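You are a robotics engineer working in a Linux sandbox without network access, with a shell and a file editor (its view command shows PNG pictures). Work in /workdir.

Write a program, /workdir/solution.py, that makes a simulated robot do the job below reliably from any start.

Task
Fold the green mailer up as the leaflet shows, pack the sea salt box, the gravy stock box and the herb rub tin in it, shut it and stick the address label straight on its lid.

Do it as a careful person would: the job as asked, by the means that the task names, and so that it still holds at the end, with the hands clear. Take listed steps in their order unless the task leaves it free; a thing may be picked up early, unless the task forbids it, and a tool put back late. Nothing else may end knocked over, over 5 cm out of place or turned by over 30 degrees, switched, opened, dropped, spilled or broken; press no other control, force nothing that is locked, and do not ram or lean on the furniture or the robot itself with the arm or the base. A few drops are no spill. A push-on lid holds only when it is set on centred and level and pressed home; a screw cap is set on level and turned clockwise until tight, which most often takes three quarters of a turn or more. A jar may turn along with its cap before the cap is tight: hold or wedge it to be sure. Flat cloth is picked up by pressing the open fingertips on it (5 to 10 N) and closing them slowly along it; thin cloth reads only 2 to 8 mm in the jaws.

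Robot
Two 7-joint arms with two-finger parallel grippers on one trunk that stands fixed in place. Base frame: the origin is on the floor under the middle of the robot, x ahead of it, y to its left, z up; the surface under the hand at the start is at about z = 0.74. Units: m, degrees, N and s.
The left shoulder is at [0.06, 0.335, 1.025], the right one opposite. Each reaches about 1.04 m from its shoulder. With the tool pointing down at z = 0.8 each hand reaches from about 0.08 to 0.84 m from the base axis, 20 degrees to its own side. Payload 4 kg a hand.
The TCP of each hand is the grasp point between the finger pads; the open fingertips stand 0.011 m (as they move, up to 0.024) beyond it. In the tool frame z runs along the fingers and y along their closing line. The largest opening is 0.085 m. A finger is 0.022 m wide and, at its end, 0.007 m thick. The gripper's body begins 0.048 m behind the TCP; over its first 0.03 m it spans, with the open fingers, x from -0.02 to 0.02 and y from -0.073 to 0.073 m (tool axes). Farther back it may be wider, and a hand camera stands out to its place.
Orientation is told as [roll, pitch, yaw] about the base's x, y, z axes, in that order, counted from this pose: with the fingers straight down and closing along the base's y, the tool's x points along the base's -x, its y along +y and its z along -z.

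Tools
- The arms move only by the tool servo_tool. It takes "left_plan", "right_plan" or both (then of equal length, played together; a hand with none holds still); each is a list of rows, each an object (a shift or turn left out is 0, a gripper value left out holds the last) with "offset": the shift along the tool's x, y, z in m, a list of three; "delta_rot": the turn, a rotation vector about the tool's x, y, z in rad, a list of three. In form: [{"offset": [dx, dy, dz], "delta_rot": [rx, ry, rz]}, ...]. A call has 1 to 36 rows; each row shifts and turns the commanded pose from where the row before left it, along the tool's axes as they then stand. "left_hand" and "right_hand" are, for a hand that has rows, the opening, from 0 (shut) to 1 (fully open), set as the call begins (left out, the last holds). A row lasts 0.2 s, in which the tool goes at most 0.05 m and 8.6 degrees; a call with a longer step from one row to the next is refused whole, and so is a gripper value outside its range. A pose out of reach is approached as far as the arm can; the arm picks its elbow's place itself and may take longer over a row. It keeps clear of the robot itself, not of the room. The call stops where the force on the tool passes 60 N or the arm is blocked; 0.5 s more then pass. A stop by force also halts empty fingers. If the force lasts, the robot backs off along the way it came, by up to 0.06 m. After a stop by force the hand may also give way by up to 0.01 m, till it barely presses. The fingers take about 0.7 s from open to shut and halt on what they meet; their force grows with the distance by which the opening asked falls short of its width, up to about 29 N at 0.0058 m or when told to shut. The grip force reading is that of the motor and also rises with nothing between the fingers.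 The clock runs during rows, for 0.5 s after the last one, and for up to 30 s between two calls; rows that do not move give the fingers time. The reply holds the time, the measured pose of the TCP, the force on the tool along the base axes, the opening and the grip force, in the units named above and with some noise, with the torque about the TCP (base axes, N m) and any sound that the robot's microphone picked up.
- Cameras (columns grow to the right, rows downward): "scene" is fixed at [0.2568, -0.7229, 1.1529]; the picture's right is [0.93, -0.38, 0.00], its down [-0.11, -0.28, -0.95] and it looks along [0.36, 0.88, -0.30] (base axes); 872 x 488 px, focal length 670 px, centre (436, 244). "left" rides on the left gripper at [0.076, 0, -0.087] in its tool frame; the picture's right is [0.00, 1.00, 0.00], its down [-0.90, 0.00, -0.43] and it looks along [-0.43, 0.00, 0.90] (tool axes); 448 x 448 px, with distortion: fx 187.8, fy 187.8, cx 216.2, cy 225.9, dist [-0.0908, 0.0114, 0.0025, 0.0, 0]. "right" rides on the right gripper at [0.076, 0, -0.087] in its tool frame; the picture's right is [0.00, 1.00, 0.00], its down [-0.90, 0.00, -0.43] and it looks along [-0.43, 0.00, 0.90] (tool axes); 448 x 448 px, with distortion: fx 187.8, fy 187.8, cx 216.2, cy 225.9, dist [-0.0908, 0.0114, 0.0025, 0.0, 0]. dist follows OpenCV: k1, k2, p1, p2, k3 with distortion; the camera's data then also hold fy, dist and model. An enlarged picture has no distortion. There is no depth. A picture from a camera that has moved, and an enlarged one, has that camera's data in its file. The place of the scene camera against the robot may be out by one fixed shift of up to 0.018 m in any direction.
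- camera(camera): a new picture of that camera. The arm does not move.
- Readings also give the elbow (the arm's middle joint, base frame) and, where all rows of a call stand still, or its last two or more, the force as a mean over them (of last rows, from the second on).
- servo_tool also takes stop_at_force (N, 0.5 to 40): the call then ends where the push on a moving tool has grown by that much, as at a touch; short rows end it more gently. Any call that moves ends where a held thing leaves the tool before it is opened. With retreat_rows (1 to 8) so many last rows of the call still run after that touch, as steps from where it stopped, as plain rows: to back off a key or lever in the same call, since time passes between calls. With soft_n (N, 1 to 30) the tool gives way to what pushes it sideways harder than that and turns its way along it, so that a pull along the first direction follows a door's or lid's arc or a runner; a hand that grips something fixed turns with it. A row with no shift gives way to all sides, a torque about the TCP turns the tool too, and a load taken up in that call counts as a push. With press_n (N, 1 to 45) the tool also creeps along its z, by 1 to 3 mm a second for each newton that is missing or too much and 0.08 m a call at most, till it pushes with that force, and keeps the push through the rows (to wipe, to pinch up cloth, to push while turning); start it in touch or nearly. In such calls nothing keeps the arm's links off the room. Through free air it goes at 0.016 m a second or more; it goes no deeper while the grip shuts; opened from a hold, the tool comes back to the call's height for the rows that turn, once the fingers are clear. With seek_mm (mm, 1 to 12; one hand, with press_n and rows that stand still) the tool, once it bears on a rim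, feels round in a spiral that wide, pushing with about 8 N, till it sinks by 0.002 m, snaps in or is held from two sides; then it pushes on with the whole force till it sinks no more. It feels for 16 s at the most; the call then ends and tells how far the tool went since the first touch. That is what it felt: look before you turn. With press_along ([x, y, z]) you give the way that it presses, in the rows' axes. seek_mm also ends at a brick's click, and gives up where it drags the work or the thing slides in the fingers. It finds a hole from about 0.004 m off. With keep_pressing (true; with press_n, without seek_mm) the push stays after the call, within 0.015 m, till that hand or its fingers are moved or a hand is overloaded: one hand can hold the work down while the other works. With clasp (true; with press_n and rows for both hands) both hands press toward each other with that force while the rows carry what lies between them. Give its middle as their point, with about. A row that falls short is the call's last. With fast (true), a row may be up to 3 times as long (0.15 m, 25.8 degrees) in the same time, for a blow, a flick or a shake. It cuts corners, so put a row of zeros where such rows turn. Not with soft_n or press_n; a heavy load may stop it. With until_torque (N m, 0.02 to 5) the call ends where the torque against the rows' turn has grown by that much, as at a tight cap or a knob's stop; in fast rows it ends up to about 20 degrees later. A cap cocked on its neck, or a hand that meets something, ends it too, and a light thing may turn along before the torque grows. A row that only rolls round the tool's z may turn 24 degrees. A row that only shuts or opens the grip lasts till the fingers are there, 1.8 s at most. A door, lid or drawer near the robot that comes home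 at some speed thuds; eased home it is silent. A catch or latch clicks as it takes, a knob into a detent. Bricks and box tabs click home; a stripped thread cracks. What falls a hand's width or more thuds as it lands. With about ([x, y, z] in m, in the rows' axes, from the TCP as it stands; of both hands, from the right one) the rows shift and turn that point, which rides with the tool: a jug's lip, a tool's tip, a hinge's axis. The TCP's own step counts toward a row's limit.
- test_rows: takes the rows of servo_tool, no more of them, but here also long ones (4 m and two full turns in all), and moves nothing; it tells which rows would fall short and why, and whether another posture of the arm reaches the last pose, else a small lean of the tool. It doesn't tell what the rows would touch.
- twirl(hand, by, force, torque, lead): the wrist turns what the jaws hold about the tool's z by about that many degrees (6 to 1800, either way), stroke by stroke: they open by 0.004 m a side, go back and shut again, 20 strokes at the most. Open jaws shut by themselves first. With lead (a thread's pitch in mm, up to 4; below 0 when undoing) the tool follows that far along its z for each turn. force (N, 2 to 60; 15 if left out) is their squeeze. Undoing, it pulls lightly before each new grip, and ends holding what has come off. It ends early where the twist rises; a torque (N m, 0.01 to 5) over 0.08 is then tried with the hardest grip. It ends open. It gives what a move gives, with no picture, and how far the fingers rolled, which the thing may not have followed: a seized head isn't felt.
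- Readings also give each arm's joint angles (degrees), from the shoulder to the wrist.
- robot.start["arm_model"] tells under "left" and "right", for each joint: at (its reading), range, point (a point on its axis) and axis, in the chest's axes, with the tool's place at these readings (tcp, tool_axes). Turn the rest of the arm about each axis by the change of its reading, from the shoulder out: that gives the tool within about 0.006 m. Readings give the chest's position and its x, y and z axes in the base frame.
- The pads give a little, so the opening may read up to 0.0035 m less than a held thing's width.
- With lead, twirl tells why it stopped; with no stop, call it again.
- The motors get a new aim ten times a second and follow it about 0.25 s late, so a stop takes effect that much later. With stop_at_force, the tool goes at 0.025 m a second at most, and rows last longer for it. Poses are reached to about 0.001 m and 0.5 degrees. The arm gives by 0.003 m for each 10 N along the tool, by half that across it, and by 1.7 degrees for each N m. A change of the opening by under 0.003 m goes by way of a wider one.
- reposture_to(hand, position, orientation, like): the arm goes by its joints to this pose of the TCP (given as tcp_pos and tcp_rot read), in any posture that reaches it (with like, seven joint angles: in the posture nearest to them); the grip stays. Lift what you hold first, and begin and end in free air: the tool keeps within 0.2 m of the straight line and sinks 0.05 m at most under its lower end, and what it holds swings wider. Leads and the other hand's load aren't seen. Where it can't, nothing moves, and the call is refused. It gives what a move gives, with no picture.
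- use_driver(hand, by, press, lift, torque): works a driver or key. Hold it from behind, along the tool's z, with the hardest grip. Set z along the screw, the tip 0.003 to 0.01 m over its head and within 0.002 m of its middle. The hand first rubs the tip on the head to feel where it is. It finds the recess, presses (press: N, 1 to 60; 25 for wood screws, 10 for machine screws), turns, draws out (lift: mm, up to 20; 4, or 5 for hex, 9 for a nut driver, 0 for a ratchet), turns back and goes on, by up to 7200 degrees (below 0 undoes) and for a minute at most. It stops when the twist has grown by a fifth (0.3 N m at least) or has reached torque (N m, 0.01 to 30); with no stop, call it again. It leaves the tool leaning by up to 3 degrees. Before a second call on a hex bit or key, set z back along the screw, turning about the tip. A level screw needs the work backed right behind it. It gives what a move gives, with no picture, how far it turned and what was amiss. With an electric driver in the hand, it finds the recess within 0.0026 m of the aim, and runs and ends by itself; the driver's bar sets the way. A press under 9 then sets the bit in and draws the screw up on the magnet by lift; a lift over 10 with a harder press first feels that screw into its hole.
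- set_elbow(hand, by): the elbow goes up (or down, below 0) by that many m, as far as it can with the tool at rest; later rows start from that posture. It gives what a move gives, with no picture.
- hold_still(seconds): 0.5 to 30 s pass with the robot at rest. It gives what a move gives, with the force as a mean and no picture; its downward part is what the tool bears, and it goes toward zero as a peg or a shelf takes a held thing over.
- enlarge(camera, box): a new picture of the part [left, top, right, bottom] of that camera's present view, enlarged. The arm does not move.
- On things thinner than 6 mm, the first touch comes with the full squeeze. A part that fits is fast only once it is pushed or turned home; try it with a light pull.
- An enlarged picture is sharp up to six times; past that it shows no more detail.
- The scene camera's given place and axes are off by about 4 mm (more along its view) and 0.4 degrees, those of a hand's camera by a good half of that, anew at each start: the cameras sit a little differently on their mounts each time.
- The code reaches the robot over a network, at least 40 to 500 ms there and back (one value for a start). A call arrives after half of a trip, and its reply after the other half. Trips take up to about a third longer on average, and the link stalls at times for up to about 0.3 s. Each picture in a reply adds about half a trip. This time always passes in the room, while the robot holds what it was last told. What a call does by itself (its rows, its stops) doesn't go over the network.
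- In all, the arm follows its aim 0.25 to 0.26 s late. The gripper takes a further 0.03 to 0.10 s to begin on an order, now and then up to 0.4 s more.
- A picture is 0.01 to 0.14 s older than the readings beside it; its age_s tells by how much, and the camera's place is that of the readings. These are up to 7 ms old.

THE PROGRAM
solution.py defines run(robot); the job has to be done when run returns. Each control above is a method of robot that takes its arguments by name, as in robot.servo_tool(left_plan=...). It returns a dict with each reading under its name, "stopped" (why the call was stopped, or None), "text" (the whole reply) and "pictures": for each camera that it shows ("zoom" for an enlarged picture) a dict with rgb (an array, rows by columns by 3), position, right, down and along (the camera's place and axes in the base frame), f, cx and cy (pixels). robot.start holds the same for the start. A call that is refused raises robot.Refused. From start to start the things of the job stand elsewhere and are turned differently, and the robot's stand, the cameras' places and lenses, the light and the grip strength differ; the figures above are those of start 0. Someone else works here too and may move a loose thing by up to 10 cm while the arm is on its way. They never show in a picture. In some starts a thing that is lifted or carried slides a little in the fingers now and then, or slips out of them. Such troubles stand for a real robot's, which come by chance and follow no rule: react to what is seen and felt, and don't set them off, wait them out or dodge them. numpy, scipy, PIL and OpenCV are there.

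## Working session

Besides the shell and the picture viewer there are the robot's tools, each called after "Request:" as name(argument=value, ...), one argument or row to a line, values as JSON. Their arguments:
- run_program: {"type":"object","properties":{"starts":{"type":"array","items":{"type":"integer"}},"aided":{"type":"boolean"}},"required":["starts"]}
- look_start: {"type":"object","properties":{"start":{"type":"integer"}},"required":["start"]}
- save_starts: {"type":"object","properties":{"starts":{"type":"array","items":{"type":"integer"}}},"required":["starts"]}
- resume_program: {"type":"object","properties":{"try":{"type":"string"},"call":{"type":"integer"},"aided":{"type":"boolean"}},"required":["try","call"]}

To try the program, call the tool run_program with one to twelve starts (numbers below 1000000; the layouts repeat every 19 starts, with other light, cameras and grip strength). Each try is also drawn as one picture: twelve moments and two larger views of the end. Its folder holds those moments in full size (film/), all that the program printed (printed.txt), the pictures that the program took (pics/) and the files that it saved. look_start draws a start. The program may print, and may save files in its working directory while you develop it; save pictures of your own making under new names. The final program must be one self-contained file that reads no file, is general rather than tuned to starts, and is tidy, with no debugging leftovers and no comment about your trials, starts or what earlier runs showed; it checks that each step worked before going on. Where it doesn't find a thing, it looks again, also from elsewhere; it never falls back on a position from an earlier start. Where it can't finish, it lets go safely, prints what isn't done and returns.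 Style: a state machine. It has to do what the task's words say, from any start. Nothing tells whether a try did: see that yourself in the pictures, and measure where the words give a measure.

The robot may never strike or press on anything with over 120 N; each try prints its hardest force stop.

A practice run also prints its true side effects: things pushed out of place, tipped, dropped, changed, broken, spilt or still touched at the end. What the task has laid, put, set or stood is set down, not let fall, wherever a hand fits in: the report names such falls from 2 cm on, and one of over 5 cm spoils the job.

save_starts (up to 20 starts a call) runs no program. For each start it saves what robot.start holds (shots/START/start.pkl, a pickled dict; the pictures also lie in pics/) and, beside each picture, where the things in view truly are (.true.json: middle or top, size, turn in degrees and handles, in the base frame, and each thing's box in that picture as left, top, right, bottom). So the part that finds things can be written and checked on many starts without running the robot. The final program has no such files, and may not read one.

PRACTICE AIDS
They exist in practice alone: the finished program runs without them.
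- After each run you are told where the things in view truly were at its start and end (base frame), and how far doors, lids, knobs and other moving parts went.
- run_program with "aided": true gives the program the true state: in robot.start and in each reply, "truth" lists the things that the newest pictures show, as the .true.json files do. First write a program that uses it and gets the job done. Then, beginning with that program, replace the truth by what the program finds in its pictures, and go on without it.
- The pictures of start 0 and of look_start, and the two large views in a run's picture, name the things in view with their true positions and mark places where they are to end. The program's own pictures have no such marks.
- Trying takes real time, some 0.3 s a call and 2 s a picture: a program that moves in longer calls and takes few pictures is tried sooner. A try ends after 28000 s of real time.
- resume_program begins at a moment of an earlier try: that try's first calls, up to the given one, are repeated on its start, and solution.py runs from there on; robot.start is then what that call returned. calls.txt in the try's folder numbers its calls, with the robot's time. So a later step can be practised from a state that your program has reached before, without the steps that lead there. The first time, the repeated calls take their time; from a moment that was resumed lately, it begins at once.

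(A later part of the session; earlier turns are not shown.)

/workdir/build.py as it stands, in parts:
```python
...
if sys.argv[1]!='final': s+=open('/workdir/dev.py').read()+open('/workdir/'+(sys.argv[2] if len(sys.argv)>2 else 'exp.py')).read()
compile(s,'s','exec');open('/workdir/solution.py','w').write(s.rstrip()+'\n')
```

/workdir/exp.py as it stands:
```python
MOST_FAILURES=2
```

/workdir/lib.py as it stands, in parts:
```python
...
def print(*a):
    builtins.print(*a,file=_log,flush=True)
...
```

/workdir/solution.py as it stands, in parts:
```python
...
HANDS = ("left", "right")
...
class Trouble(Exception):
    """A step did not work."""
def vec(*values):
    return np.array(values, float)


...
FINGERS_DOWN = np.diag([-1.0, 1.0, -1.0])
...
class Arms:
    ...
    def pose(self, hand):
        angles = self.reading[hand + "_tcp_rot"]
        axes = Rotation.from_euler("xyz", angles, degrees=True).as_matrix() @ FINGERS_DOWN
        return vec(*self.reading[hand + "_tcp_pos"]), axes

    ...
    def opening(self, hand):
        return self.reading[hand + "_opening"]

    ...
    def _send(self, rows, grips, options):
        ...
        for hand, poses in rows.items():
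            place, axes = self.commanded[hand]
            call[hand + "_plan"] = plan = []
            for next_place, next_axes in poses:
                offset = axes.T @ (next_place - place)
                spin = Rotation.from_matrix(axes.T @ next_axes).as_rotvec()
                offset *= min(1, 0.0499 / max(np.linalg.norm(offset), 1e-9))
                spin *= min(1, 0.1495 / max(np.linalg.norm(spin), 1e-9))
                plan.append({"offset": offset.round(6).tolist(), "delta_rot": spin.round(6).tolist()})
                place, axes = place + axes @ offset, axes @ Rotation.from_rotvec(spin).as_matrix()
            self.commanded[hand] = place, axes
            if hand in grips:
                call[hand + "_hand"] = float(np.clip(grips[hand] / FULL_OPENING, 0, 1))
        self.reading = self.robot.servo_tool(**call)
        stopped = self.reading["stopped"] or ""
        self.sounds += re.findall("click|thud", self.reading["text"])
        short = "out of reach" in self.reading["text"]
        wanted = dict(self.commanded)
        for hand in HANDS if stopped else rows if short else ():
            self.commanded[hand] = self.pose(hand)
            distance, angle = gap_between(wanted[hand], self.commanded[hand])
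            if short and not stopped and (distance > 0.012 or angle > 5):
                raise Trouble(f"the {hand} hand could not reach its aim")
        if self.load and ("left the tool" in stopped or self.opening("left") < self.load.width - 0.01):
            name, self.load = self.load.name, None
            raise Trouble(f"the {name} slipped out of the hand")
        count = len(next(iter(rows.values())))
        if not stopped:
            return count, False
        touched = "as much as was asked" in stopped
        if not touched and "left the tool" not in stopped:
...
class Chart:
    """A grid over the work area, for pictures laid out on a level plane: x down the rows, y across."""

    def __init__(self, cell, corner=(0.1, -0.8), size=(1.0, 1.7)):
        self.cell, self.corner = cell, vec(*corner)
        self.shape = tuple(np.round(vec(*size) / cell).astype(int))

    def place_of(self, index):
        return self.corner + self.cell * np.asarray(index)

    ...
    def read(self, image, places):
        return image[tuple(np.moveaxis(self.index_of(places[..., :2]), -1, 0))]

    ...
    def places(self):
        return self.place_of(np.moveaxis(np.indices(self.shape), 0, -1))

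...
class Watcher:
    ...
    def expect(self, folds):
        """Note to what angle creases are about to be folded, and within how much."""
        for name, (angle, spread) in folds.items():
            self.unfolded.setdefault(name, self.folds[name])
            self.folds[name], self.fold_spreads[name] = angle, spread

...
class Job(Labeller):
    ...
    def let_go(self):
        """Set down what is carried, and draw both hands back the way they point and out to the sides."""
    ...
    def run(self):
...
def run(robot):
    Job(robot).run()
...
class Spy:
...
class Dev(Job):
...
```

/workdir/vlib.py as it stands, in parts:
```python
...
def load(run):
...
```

```bash
cd /workdir; cat > dry.py <<'E'
"""kinematic dry run: finds crashes and reach problems"""
import sys,os,glob,json,pickle
os.makedirs('/tmp/dry',exist_ok=True);os.chdir('/tmp/dry')
exec(open('/workdir/vlib.py').read())
src=open('/workdir/solution.py').read().replace('raise Trouble(','TR(')
def TR(m): pass
exec(src)
st=int(sys.argv[1]);D=load(f'062_start{st}')
class Fake:
    Refused=KeyError
    def __init__(s):
        s.start=pickle.load(open(f'/workdir/shots/{st}/start.pkl','rb'));s.r={k:v for k,v in s.start.items() if k!='pictures'};s.r.update(stopped=None,text='');s.pics=[d for d in D if d[0]];s.k=0
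    def camera(s,camera):
        c=[d for d in s.pics if d[1]==camera];d=c[0]
        if len(c)>1: s.pics.remove(d)
        return dict(s.r,pictures={camera:d[2]},truth=list(d[4].values()))
    def enlarge(s,**k): return s.r
    def reposture_to(s,hand,position,orientation,like): s.r[hand+'_tcp_pos']=position;s.r[hand+'_tcp_rot']=orientation;return dict(s.r)
    def servo_tool(s,**k):
        for h in HANDS:
            p=vec(*s.r[h+'_tcp_pos']);A=Rotation.from_euler('xyz',s.r[h+'_tcp_rot'],degrees=True).as_matrix()@FINGERS_DOWN
            for row in k.get(h+'_plan',[]): p=p+A@row['offset'];A=A@Rotation.from_rotvec(row['delta_rot']).as_matrix()
            s.r[h+'_tcp_pos']=p;s.r[h+'_tcp_rot']=Rotation.from_matrix(A@FINGERS_DOWN).as_euler('xyz',degrees=True)
            if h+'_hand' in k: s.r[h+'_opening']=k[h+'_hand']*.085
        s.r['clock']+=.7+.2*len(k.get('left_plan') or k['right_plan']);return dict(s.r)
import warnings;warnings.simplefilter('ignore')
class X(Dev):
    def locate(s,views=None):
        if not hasattr(s,'once'): s.once=1;s.expect({'back':(0,3)});b=s.box;Dev.locate(s);s.box=b
        s.unfolded={};return 0
    def feel_table(s): Dev.feel_table(s);s.z=.74
    def find_all(s,v,first): return Dev.find_all(s,v,first) if first else True
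    def find_good(s,g,*a): return s.places.get(g.name) or Dev.find_good(s,g,*a)
    def find_label(s,*a): return s.label or Dev.find_label(s,*a)
    def pick(s,*a):
        g=Dev.pick(s,*a);s.arms.load=None;return g
j=X(Spy(Fake()));j.run();j.let_go()
print(''.join(l for l in open('log.txt') if l.startswith(('==','  plan'))).replace('\n',' ')[:1500],j.slant,j.box.origin)
E
python3 dry.py 5 2>&1 | tail -8;python3 dry.py 1 2>&1 | tail -1 | cut -c1400-
```

```text
Traceback (most recent call last):
  File "/workdir/dry.py", line 37, in <module>
    j=X(Spy(Fake()));j.run();j.let_go()
                     ~~~~~^^
  File "<string>", line 1892, in run
  File "<string>", line 1358, in crease_back
  File "<string>", line 1167, in lift_back
TypeError: cannot unpack non-iterable NoneType object
```

```bash
cd /workdir; sed -i "s/.replace('raise Trouble(','TR(')/.replace('raise Trouble(','TR(').replace('push() > 1.5','True')/" dry.py; python3 dry.py 5 2>&1 | tail -8;python3 dry.py 1 2>&1 | tail -1 | rev | cut -c1-100 | rev; wc -l src/*.py | tail -1
```

```text
The label is not seen lying straight on the lid.
The mailer is folded, packed, shut and labelled.
== find the things #0 t0 real0 == slide the blank to the table's edge #14 t15 real2   plan z0.7400 at [585,111] 117.1 goal [433,125] 35   plan z0.7400 at [507,168] 191.1 goal [433,125] 19   plan z0.7400 at [433,125] 270.0 goal [433,125] 1 == crease the back wall #55 t75 real3 == crease the front wall #70 t107 real3 == stand the front wall up #81 t130 real3 == stand the back wall up #92 t152 real3 == fold the right ears in #105 t183 real3 == fold the left ears in #120 t217 real3 == raise the left side #136 t260 real3 == lock the left side #149 t294 real3 == raise the right side #165 t323 real3 == lock the right side #182 t373 real3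 == pack the sea salt box #199 t406 real4 == pack the herb rub tin #229 t448 real4 == pack the gravy stock box #257 t483 real4 == fold the lid's flaps #282 t511 real5 == shut the lid #314 t579 real5 == bring the mailer within reach of the label #336 t626 real5 == peel the label #341 t631 real5 == lay the label on the lid #355 t647 real5 == press the label down #372 t673 real6  80 [0.4326 0.125  0.74  ]
 1911 totalbash: rev: command not found
bash: rev: command not found
```

Request:
run_program(
  starts=[5,13,1,18],
  aided=true,
)

```text
start 5: the program ran to its end; ended at 574 s after 365 calls; force stops 0; side effects: none; picture: runs/063_start5/film.png
truly, at the start (base frame, m): green mailer middle [0.585, 0.111, 0.741], turned 117.0 degrees; sea salt box middle [0.405, 0.52, 0.749], turned 82.0 degrees; green mailer inside top [0.581, 0.11, 0.743], turned 117.0 degrees; gravy stock box middle [0.425, 0.409, 0.748], turned 94.0 degrees; herb rub tin middle [0.538, 0.444, 0.749], turned 37.0 degrees; address label middle [0.494, -0.283, 0.815], turned -63.0 degrees; green mailer tuck flap middle [0.336, -0.016, 0.741], turned to -0.0 degrees (shut 90.0, open 0.0); green mailer lid middle [0.416, 0.025, 0.741], turned to -0.0 degrees (shut 90.0, open 0.0); green mailer left lid wing middle [0.468, -0.077, 0.741], turned to 0.0 degrees (shut 90.0, open 0.0); green mailer right lid wing middle [0.364, 0.127, 0.741], turned to 0.0 degrees (shut 90.0, open 0.0); green mailer back wall middle [0.5, 0.068, 0.741], turned to -0.0 degrees (shut 90.0, open 0.0); green mailer left back ear middle [0.556, -0.04, 0.741], turned to 0.0 degrees (shut 90.0, open 0.0); green mailer right back ear middle [0.446, 0.177, 0.741], turned to 0.0 degrees (shut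 90.0, open 0.0); green mailer right inner wall middle [0.487, 0.302, 0.741], turned to 0.0 degrees (shut 90.0, open 0.0); green mailer right wall top middle [0.505, 0.267, 0.741], turned to 0.0 degrees (shut 90.0, open 0.0); label feeder middle [0.527, -0.266, 0.777], turned -63.0 degrees
truly, at the end (base frame, m): green mailer middle [0.448, 0.13, 0.741], turned -87.0 degrees; sea salt box middle [0.446, 0.182, 0.752], turned -177.0 degrees; green mailer inside top [0.452, 0.13, 0.743], turned -87.0 degrees; gravy stock box middle [0.448, 0.13, 0.751], turned -175.0 degrees; herb rub tin middle [0.471, 0.085, 0.752], turned 128.0 degrees; address label middle [0.494, -0.283, 0.815], turned -63.0 degrees; green mailer left lid wing middle [0.509, 0.248, 0.872], turned to -1.4 degrees (shut 90.0, open 0.0); green mailer right lid wing middle [0.522, 0.02, 0.872], turned to 0.1 degrees (shut 90.0, open 0.0); label feeder middle [0.527, -0.266, 0.777], turned -63.0 degrees; green mailer left wall top middle [0.442, 0.225, 0.815], turned to 80.4 degrees (shut 90.0, open 0.0); green mailer right wall top middle [0.454, 0.035, 0.815], turned to 89.0 degrees (shut 90.0, open 0.0); green mailer left outer wall middle [0.442, 0.229, 0.778], turned to 89.7 degrees (shut 90.0, open 0.0); green mailer right outer wall middle [0.454, 0.032, 0.778], turned to 89.6 degrees (shut 90.0, open 0.0); green mailer right front ear middle [0.421, 0.033, 0.777], turned to 89.5 degrees (shut 90.0, open 0.0); green mailer left back ear middle [0.477, 0.227, 0.778], turned to 89.5 degrees (shut 90.0, open 0.0); green mailer right inner wall middle [0.454, 0.039, 0.779], turned to 90.5 degrees (shut 90.0, open 0.0)
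truly, parts that move: green mailer tuck flap turns from 90 (shut) to 0 (open) degrees: -0 at the start, -1.7 to 113.3 on the way, 65.5 at the end; green mailer lid turns from 90 (shut) to 0 (open) degrees: -0 at the start, -9.7 to 7.7 on the way, 1.2 at the end; green mailer left lid wing turns from 90 (shut) to 0 (open) degrees: 0 at the start, -6.2 to 3.6 on the way, -1.4 at the end; green mailer right lid wing turns from 90 (shut) to 0 (open) degrees: 0 at the start, 0 to 7.3 on the way, 0.1 at the end; green mailer back wall turns from 90 (shut) to 0 (open) degrees: -0 at the start, -0 to 157.9 on the way, 86.1 at the end; green mailer left back ear turns from 90 (shut) to 0 (open) degrees: 0 at the start, -59.9 to 162.7 on the way, 89.5 at the end; green mailer right back ear turns from 90 (shut) to 0 (open) degrees: 0 at the start, -59.9 to 168.5 on the way, 90 at the end; green mailer right inner wall turns from 90 (shut) to 0 (open) degrees: 0 at the start, 0 to 110.1 on the way, 90.5 at the end
Could not fold the lid's flaps: the arm was stopped: stopped in row 16 (left hand): the arm was blocked (upper arm on something outside); the commanded pose is now the measured one.
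While letting go: the left hand could not reach its aim.
Could not fold the lid's flaps: the mailer has moved.
Not done: fold the lid's flaps; shut the lid; bring the mailer within reach of the label; peel the label; lay the label on the lid; press the label down.

start 13: the program ran to its end; ended at 277 s after 162 calls; force stops 0; side effects: none; picture: runs/063_start13/film.png
truly, at the start (base frame, m): green mailer middle [0.424, 0.156, 0.741], turned -104.0 degrees; sea salt box middle [0.6, 0.41, 0.749], turned -17.0 degrees; green mailer inside top [0.428, 0.155, 0.743], turned -104.0 degrees; gravy stock box middle [0.607, 0.312, 0.748], turned 93.0 degrees; herb rub tin middle [0.51, 0.481, 0.749], turned -93.0 degrees; address label middle [0.596, -0.207, 0.815], turned -67.0 degrees; green mailer right inner wall middle [0.374, -0.052, 0.741], turned to 0.0 degrees (shut 90.0, open 0.0); green mailer right wall top middle [0.383, -0.014, 0.741], turned to 0.0 degrees (shut 90.0, open 0.0); green mailer right outer wall middle [0.392, 0.025, 0.741], turned to -0.0 degrees (shut 90.0, open 0.0); green mailer right front ear middle [0.304, 0.06, 0.741], turned to -0.0 degrees (shut 90.0, open 0.0); green mailer right back ear middle [0.487, 0.016, 0.741], turned to 0.0 degrees (shut 90.0, open 0.0); green mailer left inner wall middle [0.474, 0.364, 0.741], turned to 0.0 degrees (shut 90.0, open 0.0); green mailer left wall top middle [0.465, 0.326, 0.741], turned to 0.0 degrees (shut 90.0, open 0.0); green mailer left outer wall middle [0.455, 0.287, 0.741], turned to -0.0 degrees (shut 90.0, open 0.0); green mailer right lid wing middle [0.581, 0.001, 0.741], turned to 0.0 degrees (shut 90.0, open 0.0); green mailer front wall middle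 [0.331, 0.178, 0.741], turned to -0.0 degrees (shut 90.0, open 0.0)
truly, at the end (base frame, m): green mailer middle [0.387, 0.151, 0.741], turned -89.0 degrees; sea salt box middle [0.6, 0.41, 0.749], turned -17.0 degrees; green mailer inside top [0.391, 0.151, 0.743], turned -89.0 degrees; gravy stock box middle [0.656, 0.506, 0.748], turned 120.0 degrees; herb rub tin middle [0.51, 0.481, 0.749], turned -93.0 degrees; address label middle [0.596, -0.207, 0.815], turned -67.0 degrees; green mailer left inner wall middle [0.385, 0.365, 0.742], turned to 0.5 degrees (shut 90.0, open 0.0); green mailer right inner wall middle [0.389, -0.064, 0.742], turned to -0.0 degrees (shut 90.0, open 0.0); green mailer left wall top middle [0.385, 0.325, 0.742], turned to -0.5 degrees (shut 90.0, open 0.0); green mailer right wall top middle [0.389, -0.024, 0.742], turned to -0.0 degrees (shut 90.0, open 0.0); green mailer right lid wing middle [0.48, 0.037, 0.868], turned to 0.1 degrees (shut 90.0, open 0.0); green mailer left lid wing middle [0.477, 0.266, 0.868], turned to 0.0 degrees (shut 90.0, open 0.0); green mailer left front ear middle [0.311, 0.268, 0.775], turned to -30.2 degrees (shut 90.0, open 0.0); green mailer right front ear middle [0.31, 0.034, 0.775], turned to -37.7 degrees (shut 90.0, open 0.0); green mailer left outer wall middle [0.386, 0.286, 0.742], turned to 0.0 degrees (shut 90.0, open 0.0); green mailer right outer wall middle [0.389, 0.016, 0.742], turned to 0.0 degrees (shut 90.0, open 0.0)
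truly, parts that move: green mailer right inner wall turns from 90 (shut) to 0 (open) degrees: 0 at the start, 0 to 0 on the way, -0 at the end; green mailer right wall top turns from 90 (shut) to 0 (open) degrees: 0 at the start, 0 to 0 on the way, -0 at the end; green mailer right outer wall turns from 90 (shut) to 0 (open) degrees: -0 at the start, -0 to 0.1 on the way, 0 at the end; green mailer right front ear turns from 90 (shut) to 0 (open) degrees: -0 at the start, -72.9 to -0 on the way, -37.7 at the end; green mailer right back ear turns from 90 (shut) to 0 (open) degrees: 0 at the start, -44.1 to 164.9 on the way, 85.6 at the end; green mailer left inner wall turns from 90 (shut) to 0 (open) degrees: 0 at the start, 0 to 0.6 on the way, 0.5 at the end; green mailer left wall top turns from 90 (shut) to 0 (open) degrees: 0 at the start, -0.5 to 0 on the way, -0.5 at the end; green mailer left outer wall turns from 90 (shut) to 0 (open) degrees: -0 at the start, -0 to 1.1 on the way, 0 at the end
Could not fold the right ears in: the crease of the right front ear stands at -36 degrees.
Could not fold the right ears in: the crease of the right front ear stands at -37 degrees.
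Not done: fold the right ears in; fold the left ears in; raise the left side; lock the left side; raise the right side; lock the right side; pack the sea salt box; pack the herb rub tin; pack the gravy stock box; fold the lid's flaps; shut the lid; bring the mailer within reach of the label; peel the label; lay the label on the lid; press the label down.

start 1: the program ran to its end; ended at 295 s after 165 calls; force stops 0; side effects: none; picture: runs/063_start1/film.png
truly, at the start (base frame, m): green mailer middle [0.569, 0.026, 0.741], turned -122.0 degrees; sea salt box middle [0.58, 0.273, 0.749], turned 98.0 degrees; green mailer inside top [0.573, 0.024, 0.743], turned -122.0 degrees; gravy stock box middle [0.56, 0.386, 0.748], turned 72.0 degrees; herb rub tin middle [0.879, 0.314, 0.749], turned 19.0 degrees; address label middle [0.599, -0.37, 0.815], turned -56.0 degrees; green mailer right wall top middle [0.477, -0.123, 0.741], turned to 0.0 degrees (shut 90.0, open 0.0); green mailer right outer wall middle [0.498, -0.089, 0.741], turned to -0.0 degrees (shut 90.0, open 0.0); green mailer right back ear middle [0.585, -0.127, 0.741], turned to 0.0 degrees (shut 90.0, open 0.0); green mailer right inner wall middle [0.456, -0.156, 0.741], turned to 0.0 degrees (shut 90.0, open 0.0); green mailer right lid wing middle [0.67, -0.171, 0.741], turned to 0.0 degrees (shut 90.0, open 0.0); green mailer right front ear middle [0.425, -0.028, 0.741], turned to -0.0 degrees (shut 90.0, open 0.0); green mailer left front ear middle [0.553, 0.178, 0.741], turned to -0.0 degrees (shut 90.0, open 0.0); label feeder middle [0.629, -0.349, 0.777], turned -56.0 degrees; green mailer back wall middle [0.65, -0.025, 0.741], turned to -0.0 degrees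 (shut 90.0, open 0.0); green mailer lid middle [0.73, -0.074, 0.741], turned to -0.0 degrees (shut 90.0, open 0.0)
truly, at the end (base frame, m): green mailer middle [0.501, 0.04, 0.741], turned -90.0 degrees; sea salt box middle [0.651, 0.325, 0.749], turned 120.0 degrees; green mailer inside top [0.505, 0.04, 0.743], turned -90.0 degrees; gravy stock box middle [0.56, 0.386, 0.748], turned 72.0 degrees; herb rub tin middle [0.879, 0.314, 0.749], turned 19.0 degrees; address label middle [0.599, -0.37, 0.815], turned -56.0 degrees; green mailer right inner wall middle [0.502, -0.174, 0.742], turned to 0.0 degrees (shut 90.0, open 0.0); green mailer left inner wall middle [0.5, 0.254, 0.741], turned to 0.3 degrees (shut 90.0, open 0.0); green mailer left lid wing middle [0.583, 0.155, 0.87], turned to 0.0 degrees (shut 90.0, open 0.0); green mailer right lid wing middle [0.584, -0.074, 0.87], turned to 0.0 degrees (shut 90.0, open 0.0); green mailer left wall top middle [0.501, 0.215, 0.742], turned to -0.3 degrees (shut 90.0, open 0.0); green mailer right wall top middle [0.502, -0.134, 0.742], turned to 0.0 degrees (shut 90.0, open 0.0); green mailer left front ear middle [0.424, 0.157, 0.775], turned to -31.8 degrees (shut 90.0, open 0.0); green mailer right front ear middle [0.423, -0.076, 0.775], turned to -38.0 degrees (shut 90.0, open 0.0); green mailer left outer wall middle [0.501, 0.175, 0.742], turned to 0.0 degrees (shut 90.0, open 0.0); green mailer right outer wall middle [0.502, -0.095, 0.742], turned to 0.0 degrees (shut 90.0, open 0.0)
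truly, parts that move: green mailer right wall top turns from 90 (shut) to 0 (open) degrees: 0 at the start, 0 to 0.1 on the way, 0 at the end; green mailer right outer wall turns from 90 (shut) to 0 (open) degrees: -0 at the start, -0 to 0.1 on the way, 0 at the end; green mailer right back ear turns from 90 (shut) to 0 (open) degrees: 0 at the start, -71.4 to 162.5 on the way, 84.3 at the end; green mailer right inner wall turns from 90 (shut) to 0 (open) degrees: 0 at the start, 0 to 0 on the way, 0 at the end; green mailer right lid wing turns from 90 (shut) to 0 (open) degrees: 0 at the start, 0 to 8.2 on the way, 0 at the end; green mailer right front ear turns from 90 (shut) to 0 (open) degrees: -0 at the start, -73.3 to -0 on the way, -38 at the end; green mailer left front ear turns from 90 (shut) to 0 (open) degrees: -0 at the start, -65.1 to -0 on the way, -31.8 at the end; green mailer back wall turns from 90 (shut) to 0 (open) degrees: -0 at the start, -0 to 160.8 on the way, 80.5 at the end
Could not fold the right ears in: the crease of the right front ear stands at -34 degrees.
Could not fold the right ears in: the crease of the right front ear stands at -37 degrees.
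Not done: fold the right ears in; fold the left ears in; raise the left side; lock the left side; raise the right side; lock the right side; pack the sea salt box; pack the herb rub tin; pack the gravy stock box; fold the lid's flaps; shut the lid; bring the mailer within reach of the label; peel the label; lay the label on the lid; press the label down.

start 18: the program ran to its end; ended at 373 s after 220 calls; force stops 0; side effects: none; picture: runs/063_start18/film.png
truly, at the start (base frame, m): green mailer middle [0.43, 0.027, 0.741], turned -79.0 degrees; sea salt box middle [0.586, 0.306, 0.749], turned 106.0 degrees; green mailer inside top [0.434, 0.028, 0.743], turned -79.0 degrees; gravy stock box middle [0.355, 0.345, 0.748], turned -8.0 degrees; herb rub tin middle [0.443, 0.452, 0.749], turned 105.0 degrees; address label middle [0.554, -0.369, 0.815], turned -98.0 degrees; green mailer left lid wing middle [0.595, 0.174, 0.741], turned to 0.0 degrees (shut 90.0, open 0.0); green mailer left back ear middle [0.5, 0.164, 0.741], turned to 0.0 degrees (shut 90.0, open 0.0); green mailer left inner wall middle [0.39, 0.238, 0.741], turned to 0.0 degrees (shut 90.0, open 0.0); green mailer left wall top middle [0.398, 0.199, 0.741], turned to 0.0 degrees (shut 90.0, open 0.0); green mailer right outer wall middle [0.455, -0.106, 0.741], turned to -0.0 degrees (shut 90.0, open 0.0); green mailer right wall top middle [0.462, -0.145, 0.741], turned to 0.0 degrees (shut 90.0, open 0.0); green mailer left outer wall middle [0.405, 0.16, 0.741], turned to -0.0 degrees (shut 90.0, open 0.0); green mailer right front ear middle [0.36, -0.11, 0.741], turned to -0.0 degrees (shut 90.0, open 0.0); green mailer right inner wall middle [0.469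, -0.183, 0.741], turned to 0.0 degrees (shut 90.0, open 0.0); green mailer right back ear middle [0.545, -0.075, 0.741], turned to 0.0 degrees (shut 90.0, open 0.0)
truly, at the end (base frame, m): green mailer middle [0.393, -0.004, 0.741], turned -89.0 degrees; sea salt box middle [0.586, 0.306, 0.749], turned 106.0 degrees; green mailer inside top [0.397, -0.004, 0.743], turned -89.0 degrees; gravy stock box middle [0.355, 0.345, 0.748], turned -8.0 degrees; herb rub tin middle [0.443, 0.452, 0.749], turned 105.0 degrees; address label middle [0.554, -0.369, 0.815], turned -98.0 degrees; green mailer left wall top middle [0.391, 0.14, 0.802], turned to 34.6 degrees (shut 90.0, open 0.0); green mailer right inner wall middle [0.396, -0.218, 0.743], turned to -0.0 degrees (shut 90.0, open 0.0); green mailer right lid wing middle [0.474, -0.117, 0.87], turned to 0.6 degrees (shut 90.0, open 0.0); green mailer left inner wall middle [0.391, 0.106, 0.818], turned to 73.1 degrees (shut 90.0, open 0.0); green mailer right wall top middle [0.396, -0.179, 0.742], turned to 0.0 degrees (shut 90.0, open 0.0); green mailer left lid wing middle [0.47, 0.111, 0.87], turned to 1.3 degrees (shut 90.0, open 0.0); green mailer left outer wall middle [0.391, 0.117, 0.77], turned to 51.5 degrees (shut 90.0, open 0.0); green mailer right outer wall middle [0.395, -0.139, 0.742], turned to 0.5 degrees (shut 90.0, open 0.0); green mailer right front ear middle [0.36, -0.101, 0.778], turned to 87.1 degrees (shut 90.0, open 0.0); green mailer left front ear middle [0.357, 0.091, 0.778], turned to 87.4 degrees (shut 90.0, open 0.0)
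truly, parts that move: green mailer left lid wing turns from 90 (shut) to 0 (open) degrees: 0 at the start, 0 to 3.1 on the way, 1.3 at the end; green mailer left back ear turns from 90 (shut) to 0 (open) degrees: 0 at the start, -34.2 to 161.9 on the way, 82.9 at the end; green mailer left inner wall turns from 90 (shut) to 0 (open) degrees: 0 at the start, 0 to 123 on the way, 73.1 at the end; green mailer left wall top turns from 90 (shut) to 0 (open) degrees: 0 at the start, -0.5 to 67.8 on the way, 34.6 at the end; green mailer right outer wall turns from 90 (shut) to 0 (open) degrees: -0 at the start, -0 to 0.6 on the way, 0.5 at the end; green mailer right wall top turns from 90 (shut) to 0 (open) degrees: 0 at the start, 0 to 0 on the way, 0 at the end; green mailer left outer wall turns from 90 (shut) to 0 (open) degrees: -0 at the start, -0 to 90.4 on the way, 51.5 at the end; green mailer right front ear turns from 90 (shut) to 0 (open) degrees: -0 at the start, -39.3 to 168.1 on the way, 87.1 at the end
Could not lock the left side: the crease of the left wall stands at 81 degrees.
Could not lock the left side: the crease of the left wall stands at 52 degrees.
Not done: lock the left side; raise the right side; lock the right side; pack the sea salt box; pack the herb rub tin; pack the gravy stock box; fold the lid's flaps; shut the lid; bring the mailer within reach of the label; peel the label; lay the label on the lid; press the label down.
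```

```bash
cd /workdir
cut -c1-200 runs/063_start5/log.txt | grep -v -E '^   (pushed|0\.0|up|rock|creased|released|folded|done|set) ' | head -150
```

```text
== find the things #0 t0 real0
== slide the blank to the table's edge #14 t24 real33
  plan z0.7400 at [585,111] 117.1 goal [433,125] 36
  saw gravy #18 ('[425,408,740]', 94, 'box', '[337,7]') ('e', '[0,-1]', np.float64(0.2)) False
  saw gravy #22 ('[425,407,740]', 94, 'box', '[336,7]') ('e', '[0,-2]', np.float64(0.1)) False
   gripped #25 l[349,2,8] F[1,-1,0] o40
   down #28 l[253,-187,8] F[-1,0,-1] o40
  loc #35 s0.94 n1 e[0,0],0.2 moved[0,0]
   clasped #37 l[161,90,1] F[3,0,1] o0 r[-161,90,1] F[-3,0,0] o0
   slid #38 l[161,92,1] F[5,-1,0] o0 r[-161,91,3] F[-3,0,1] o0
  plan z0.7400 at [508,167] -169.2 goal [433,120] 19
  loc #49 s0.84 n1 e[-1,0],-0.3 moved[-1,0]
   clasped #51 l[-161,89,1] F[-3,0,0] o0 r[161,90,0] F[3,0,0] o0
   slid #52 l[-159,88,0] F[-2,1,0] o0 r[163,91,0] F[3,0,0] o0
  plan z0.7400 at [431,117] -89.5 goal [433,125] 1
== crease the back wall #58 t85 real159
  loc #65 s0.86 n1 e[0,-1],0.6 moved[-1,0]
   handed #69 l[-36,-28,6] F[-1,-2,19] o41 r[118,239,14] F[2,6,0] o24
   raised #70 l[-36,-28,6] F[-1,-2,20] o41 r[108,51,160] F[-1,1,0] o24
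  loc #74 s0.74 n1 e[0,-2],0.2 moved[-1,0] B37/37 L1/1 T2/0 rw1/1
== crease the front wall #74 t110 real198
  loc #82 s0.75 n1 e[0,0],0.2 moved[-2,0]
   raised #86 l[-37,7,6] F[0,-3,22] o42 r[51,-86,55] F[0,-3,-1] o0
  loc #90 s0.78 n1 e[0,0],-0.3 moved[1,1] F35/35
== stand the front wall up #90 t133 real236
  loc #98 s0.76 n1 e[0,-1],-0.4 moved[0,0]
   dwelt #102 r[54,-11,31] F[3,-8,16] o0
  loc #107 s0.71 n1 e[1,-1],-0.5 moved[-2,4] F103/85! lfe-20/-17 rfe-18/-17
== stand the back wall up #107 t154 real271
   dwelt #115 r[19,12,26] F[5,2,22] o0
  loc #120 s0.55 n8 e[0,-2],0.4 moved[-1,-1] B103/90! lbe-26/-31 rbe-2/-31!
== fold the right ears in #120 t182 real322
  loc #132 s0.78 n1 e[0,-1],-0.3 moved[-2,1] F75/? B80/? rfe88/87 rbe85/87 rw-7/0
== fold the left ears in #132 t213 real376
  loc #139 s0.85 n1 e[0,0],-0.3 moved[-1,0]
   holding #142 l[-239,-20,123] F[0,1,0] o82 r[51,-58,47] F[4,-1,14] o3
  loc #145 s0.83 n1 e[0,0],-0.5 moved[0,0] F90/90
  loc #157 s0.71 n1 e[0,0],-0.1 moved[2,-1] F119/90! B72/72 lfe85/86 lbe83/83 rfe93/87
== raise the left side #157 t259 real460
   back #159 l[-115,54,149] F[-1,1,1] o0
  loc #163 s0.79 n1 e[-1,1],0.0 moved[0,1] B91/91 L7/1 lfe80/86
   handed #168 l[-256,-15,11] F[0,0,1] o25 r[51,-58,45] F[4,-2,10] o3
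   handed #172 l[-257,-13,10] F[-7,1,2] o25 r[51,-58,45] F[3,-1,9] o3
   raised #173 l[-88,-13,132] F[-1,0,0] o25
  loc #178 s0.67 n1 e[0,2],-0.4 moved[-1,1] L10/1 lo51/? lt45/51 li16/23
== lock the left side #178 t304 real568
   0.056 #181 l[-76,-1,67] F[-1,0,0] o55
   0.05 #182 l[-80,0,55] F[0,0,1] o45
   0.044 #183 l[-84,-1,45] F[1,-1,1] o38
   0.028 #184 l[-88,-1,28] F[1,1,1] o26
   squeezed #185 l[-91,-1,29] F[3,0,5] o18
   rock0 #186 l[-92,-1,29] F[-2,-2,3] o16
   >> 187 heard: click, click
   rock-9 #187 l[-95,0,28] F[-6,0,4] o14
  loc #193 s0.69 n1 e[-1,-1],-0.6 moved[2,1] lfe90/90 lbe90/? lo91/? lt76/80 li103/99
== raise the right side #193 t326 real618
  loc #200 s0.71 n1 e[1,-1],-0.3 moved[-1,0]
   holding #203 l[-52,-57,46] F[-3,-3,18] o3 r[238,-20,111] F[-1,0,0] o33
  loc #206 s0.71 n1 e[1,0],-0.1 moved[-1,2] F90/90 lt74/80
   handed #210 l[-51,-59,46] F[-2,-2,16] o3 r[258,-15,11] F[3,0,1] o25
   raised #211 r[86,-14,132] F[2,0,1] o25
  loc #216 s0.74 n1 e[1,-1],0.6 moved[0,0] lfe84/90 lt73/80 ro60/? rt53/51 ri15/23
== lock the right side #216 t374 real739
   0.056 #220 r[76,-2,66] F[0,1,0] o55
   0.05 #221 r[79,-1,55] F[0,0,0] o45
   0.044 #222 r[83,-1,45] F[0,0,2] o33
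   0.028 #223 r[89,-2,28] F[-3,-1,0] o27
   squeezed #224 r[90,-3,29] F[-1,-1,3] o19
   rock0 #225 r[94,-2,30] F[4,-2,4] o9
   >> 226 heard: click, click
   rock-9 #226 r[95,-1,29] F[3,0,2] o14
  loc #232 s0.66 n1 e[1,0],-0.1 moved[-1,0] lt71/80 rfe90/90 rbe90/? ro92/? rt75/? ri103/?
== pack the sea salt box #232 t400 real815
  saw sea s #239 ('[405,519,740]', 82, 'box', '[-402,-18]') ('e', '[0,-1]', np.float64(-0.3)) False
  saw sea s #243 ('[405,518,740]', 82, 'box', '[-402,-18]') ('e', '[0,-2]', np.float64(-0.3)) False
   gripped #246 l[-402,-18,7] F[-1,1,0] o46
  loc #251 s0.65 n8 e[0,-1],0.5 moved[0,-1] lt71/80 rw-6/0 rt72/81 ri103/98
   down #255 l[-17,4,15] F[1,0,0] o46
  loc #265 s0.72 n1 e[0,0],0.4 moved[-1,0] lt71/80 rw-6/0 rt70/82! ri103/98
  saw sea s #265 ('[442,168,743]', 3, 'box', '[-50,2]') ('e', '[0,0]', np.float64(-0.1)) False
== pack the herb rub tin #266 t446 real879
  saw herb  #271 ('[538,443,740]', 0, 'box', '[-320,110]') ('e', '[0,-1]', np.float64(-37.0)) False
  saw herb  #275 ('[538,443,740]', 0, 'box', '[-320,110]') ('e', '[0,-1]', np.float64(-37.0)) False
   gripped #278 l[-321,110,7] F[0,0,0] o52
  loc #283 s0.69 n1 e[0,-1],0.5 moved[0,0] lbe107/90! lt73/80 li105/99 rw-7/0 ri103/98
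   down #286 l[17,22,10] F[0,-1,0] o52
  loc #296 s0.71 n1 e[0,0],0.4 moved[-1,0] lt73/80 li105/99 rt74/82 ri103/98
  saw herb  #296 ('[467,67,743]', 0, 'box', '[52,23]') ('e', '[0,-1]', np.float64(50.0)) False
== pack the gravy stock box #297 t483 real920
  saw gravy #302 ('[643,409,740]', 120, 'box', '[-282,213]') ('e', '[1,-1]', np.float64(-0.5)) False
  saw gravy #306 ('[643,409,740]', 120, 'box', '[-282,213]') ('e', '[1,-1]', np.float64(-0.3)) False
   gripped #309 l[-295,207,8] F[1,0,0] o40
  loc #314 s0.71 n1 e[0,-1],0.6 moved[0,0] lt73/80 li105/99 rw-8/0 rt65/82! ri103/98
   down #317 l[2,-12,16] F[0,-1,1] o40
  loc #324 s0.71 n1 e[0,0],0.4 moved[-1,0] lt73/80 li105/99 rw-8/0 rt76/82 ri109/98!
  saw gravy #324 ('[467,116,743]', 3, 'box', '[4,25]') ('e', '[24,1]', np.float64(0.1)) False
== fold the lid's flaps #325 t513 real955
   rim held #328 l[-277,-29,134] F[0,0,1] o85 r[85,-15,84] F[0,-1,15] o0
  loc #331 s0.75 n1 e[0,-2],0.2 moved[0,0] rfe85/90 rbe84/90 rt72/86!
   tuck taken #334 l[-61,69,222] F[0,1,1] o3 r[83,-14,83] F[-1,-1,14] o0
   >> 335 the left upper arm leant on something, up to 65 N | hardest press of base, trunk or arm so far: 64 N | stops so far: 1 | stopped in row 16 (left hand): the arm was blocked (upper arm on some
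TROUBLE the arm was stopped: stopped in row 16 (left hand): the arm was blocked (upper arm on something outside); the commanded pose is now the measured one
   at #336 l[-68,35,176] F[2,-1,0] o3 [-63,126,-110,104,-132,-63,175] r[81,-13,84] F[0,1,3] o0 [-16,56,-54,114,-8,10,85] box[-8,3,1] y1 t0 B~86 F=90 L=4 T=113 lbe~90 lfe~90 rbe=90 rfe=90 lo~90 lt=80 l
   >> 338 the left upper arm leant on something, up to 39 N | hardest press of base, trunk or arm so far: 64 N | stops so far: 1
   >> 339 the left upper arm leant on something, up to 31 N | hardest press of base, trunk or arm so far: 64 N | stops so far: 1
   >> 340 the left upper arm leant on something, up to 35 N | hardest press of base, trunk or arm so far: 64 N | stops so far: 1
   >> 341 the left upper arm leant on something, up to 29 N | hardest press of base, trunk or arm so far: 64 N | stops so far: 1
   >> 342 the left upper arm leant on something, up to 28 N | hardest press of base, trunk or arm so far: 64 N | stops so far: 1
   >> 343 the left upper arm leant on something, up to 13 N | hardest press of base, trunk or arm so far: 64 N | stops so far: 1
   >> 344 left hand out of reach, approached as far as the arm can: row 2 (row 2: joint 2, 7 at its end (1 is at the shoulder); short by 0.024 m and 1.0 degrees) | hardest press of base, trunk or arm 
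== fold the lid's flaps #344 t545 real1010
   >> 345 hardest press of base, trunk or arm so far: 64 N | stops so far: 1
   >> 346 hardest press of base, trunk or arm so far: 64 N | stops so far: 1
   >> 347 hardest press of base, trunk or arm so far: 64 N | stops so far: 1
   >> 348 hardest press of base, trunk or arm so far: 64 N | stops so far: 1
   >> 349 hardest press of base, trunk or arm so far: 64 N | stops so far: 1
   rim held #349 l[-150,34,179] F[1,0,0] o18 r[88,-14,72] F[5,0,15] o0
  loc #352 s0.54 n8 e[0,-1],-0.3 moved[-13,7] L3/1 T64/? lw-2/-2 lt88/80 rfe81/90 rw1/0 rt79/89 ri98/90
TROUBLE the mailer has moved
   at #353 l[-137,30,179] F[1,0,0] o18 [-67,126,-118,98,-135,-78,175] r[99,-24,72] F[5,-1,15] o0 [-17,58,-54,115,-3,10,81] box[-1,0,1] y0 t0 B=86 F=90 T~66 lbe~90 lfe~90 rbe~90 rfe=90 lo~90 lt=80 li~9
   >> 355 hardest press of base, trunk or arm so far: 64 N | stops so far: 1
   >> 356 hardest press of base, trunk or arm so far: 64 N | stops so far: 1
   >> 357 hardest press of base, trunk or arm so far: 64 N | stops so far: 1
   >> 358 hardest press of base, trunk or arm so far: 64 N | stops so far: 1
   >> 359 hardest press of base, trunk or arm so far: 64 N | stops so far: 1
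   >> 360 hardest press of base, trunk or arm so far: 64 N | stops so far: 1
   >> 361 hardest press of base, trunk or arm so far: 64 N | stops so far: 1
   >> 362 hardest press of base, trunk or arm so far: 64 N | stops so far: 1
  loc #365 s0.68 n1 e[0,0],0.8 moved[-1,0] lbe100/90! lt88/80 rt61/89! ri98/90
```

```bash
cd /workdir; ls; wc -l src/*; cat build.py; cat exp.py
```

```text
__pycache__
bak
build.py
dev.py
dry.py
exp.py
exp_hold.py
exp_label.py
geo0.py
ik.py
last.sh
lay.py
lib.py
m0.png
m1.png
mont.py
ortho.py
pics
runs
shots
solution.py
src
start0
vlib.py
   55 src/a_head.py
  208 src/b_arms.py
   35 src/c_box.py
  309 src/d_sight.py
   57 src/e_things.py
   60 src/e_v_table.py
  124 src/f_watch.py
  222 src/g_move.py
  342 src/h_fold.py
   62 src/i_pack.py
  168 src/j_shut.py
  144 src/k_label.py
  125 src/l_job.py
 1911 total
#!/usr/bin/env python3
import sys,glob
s=''.join(open(f).read() for f in sorted(glob.glob('/workdir/src/*.py')))
if sys.argv[1]!='final': s+=open('/workdir/dev.py').read()+open('/workdir/'+(sys.argv[2] if len(sys.argv)>2 else 'exp.py')).read()
compile(s,'s','exec');open('/workdir/solution.py','w').write(s.rstrip()+'\n')
MOST_FAILURES=2
```

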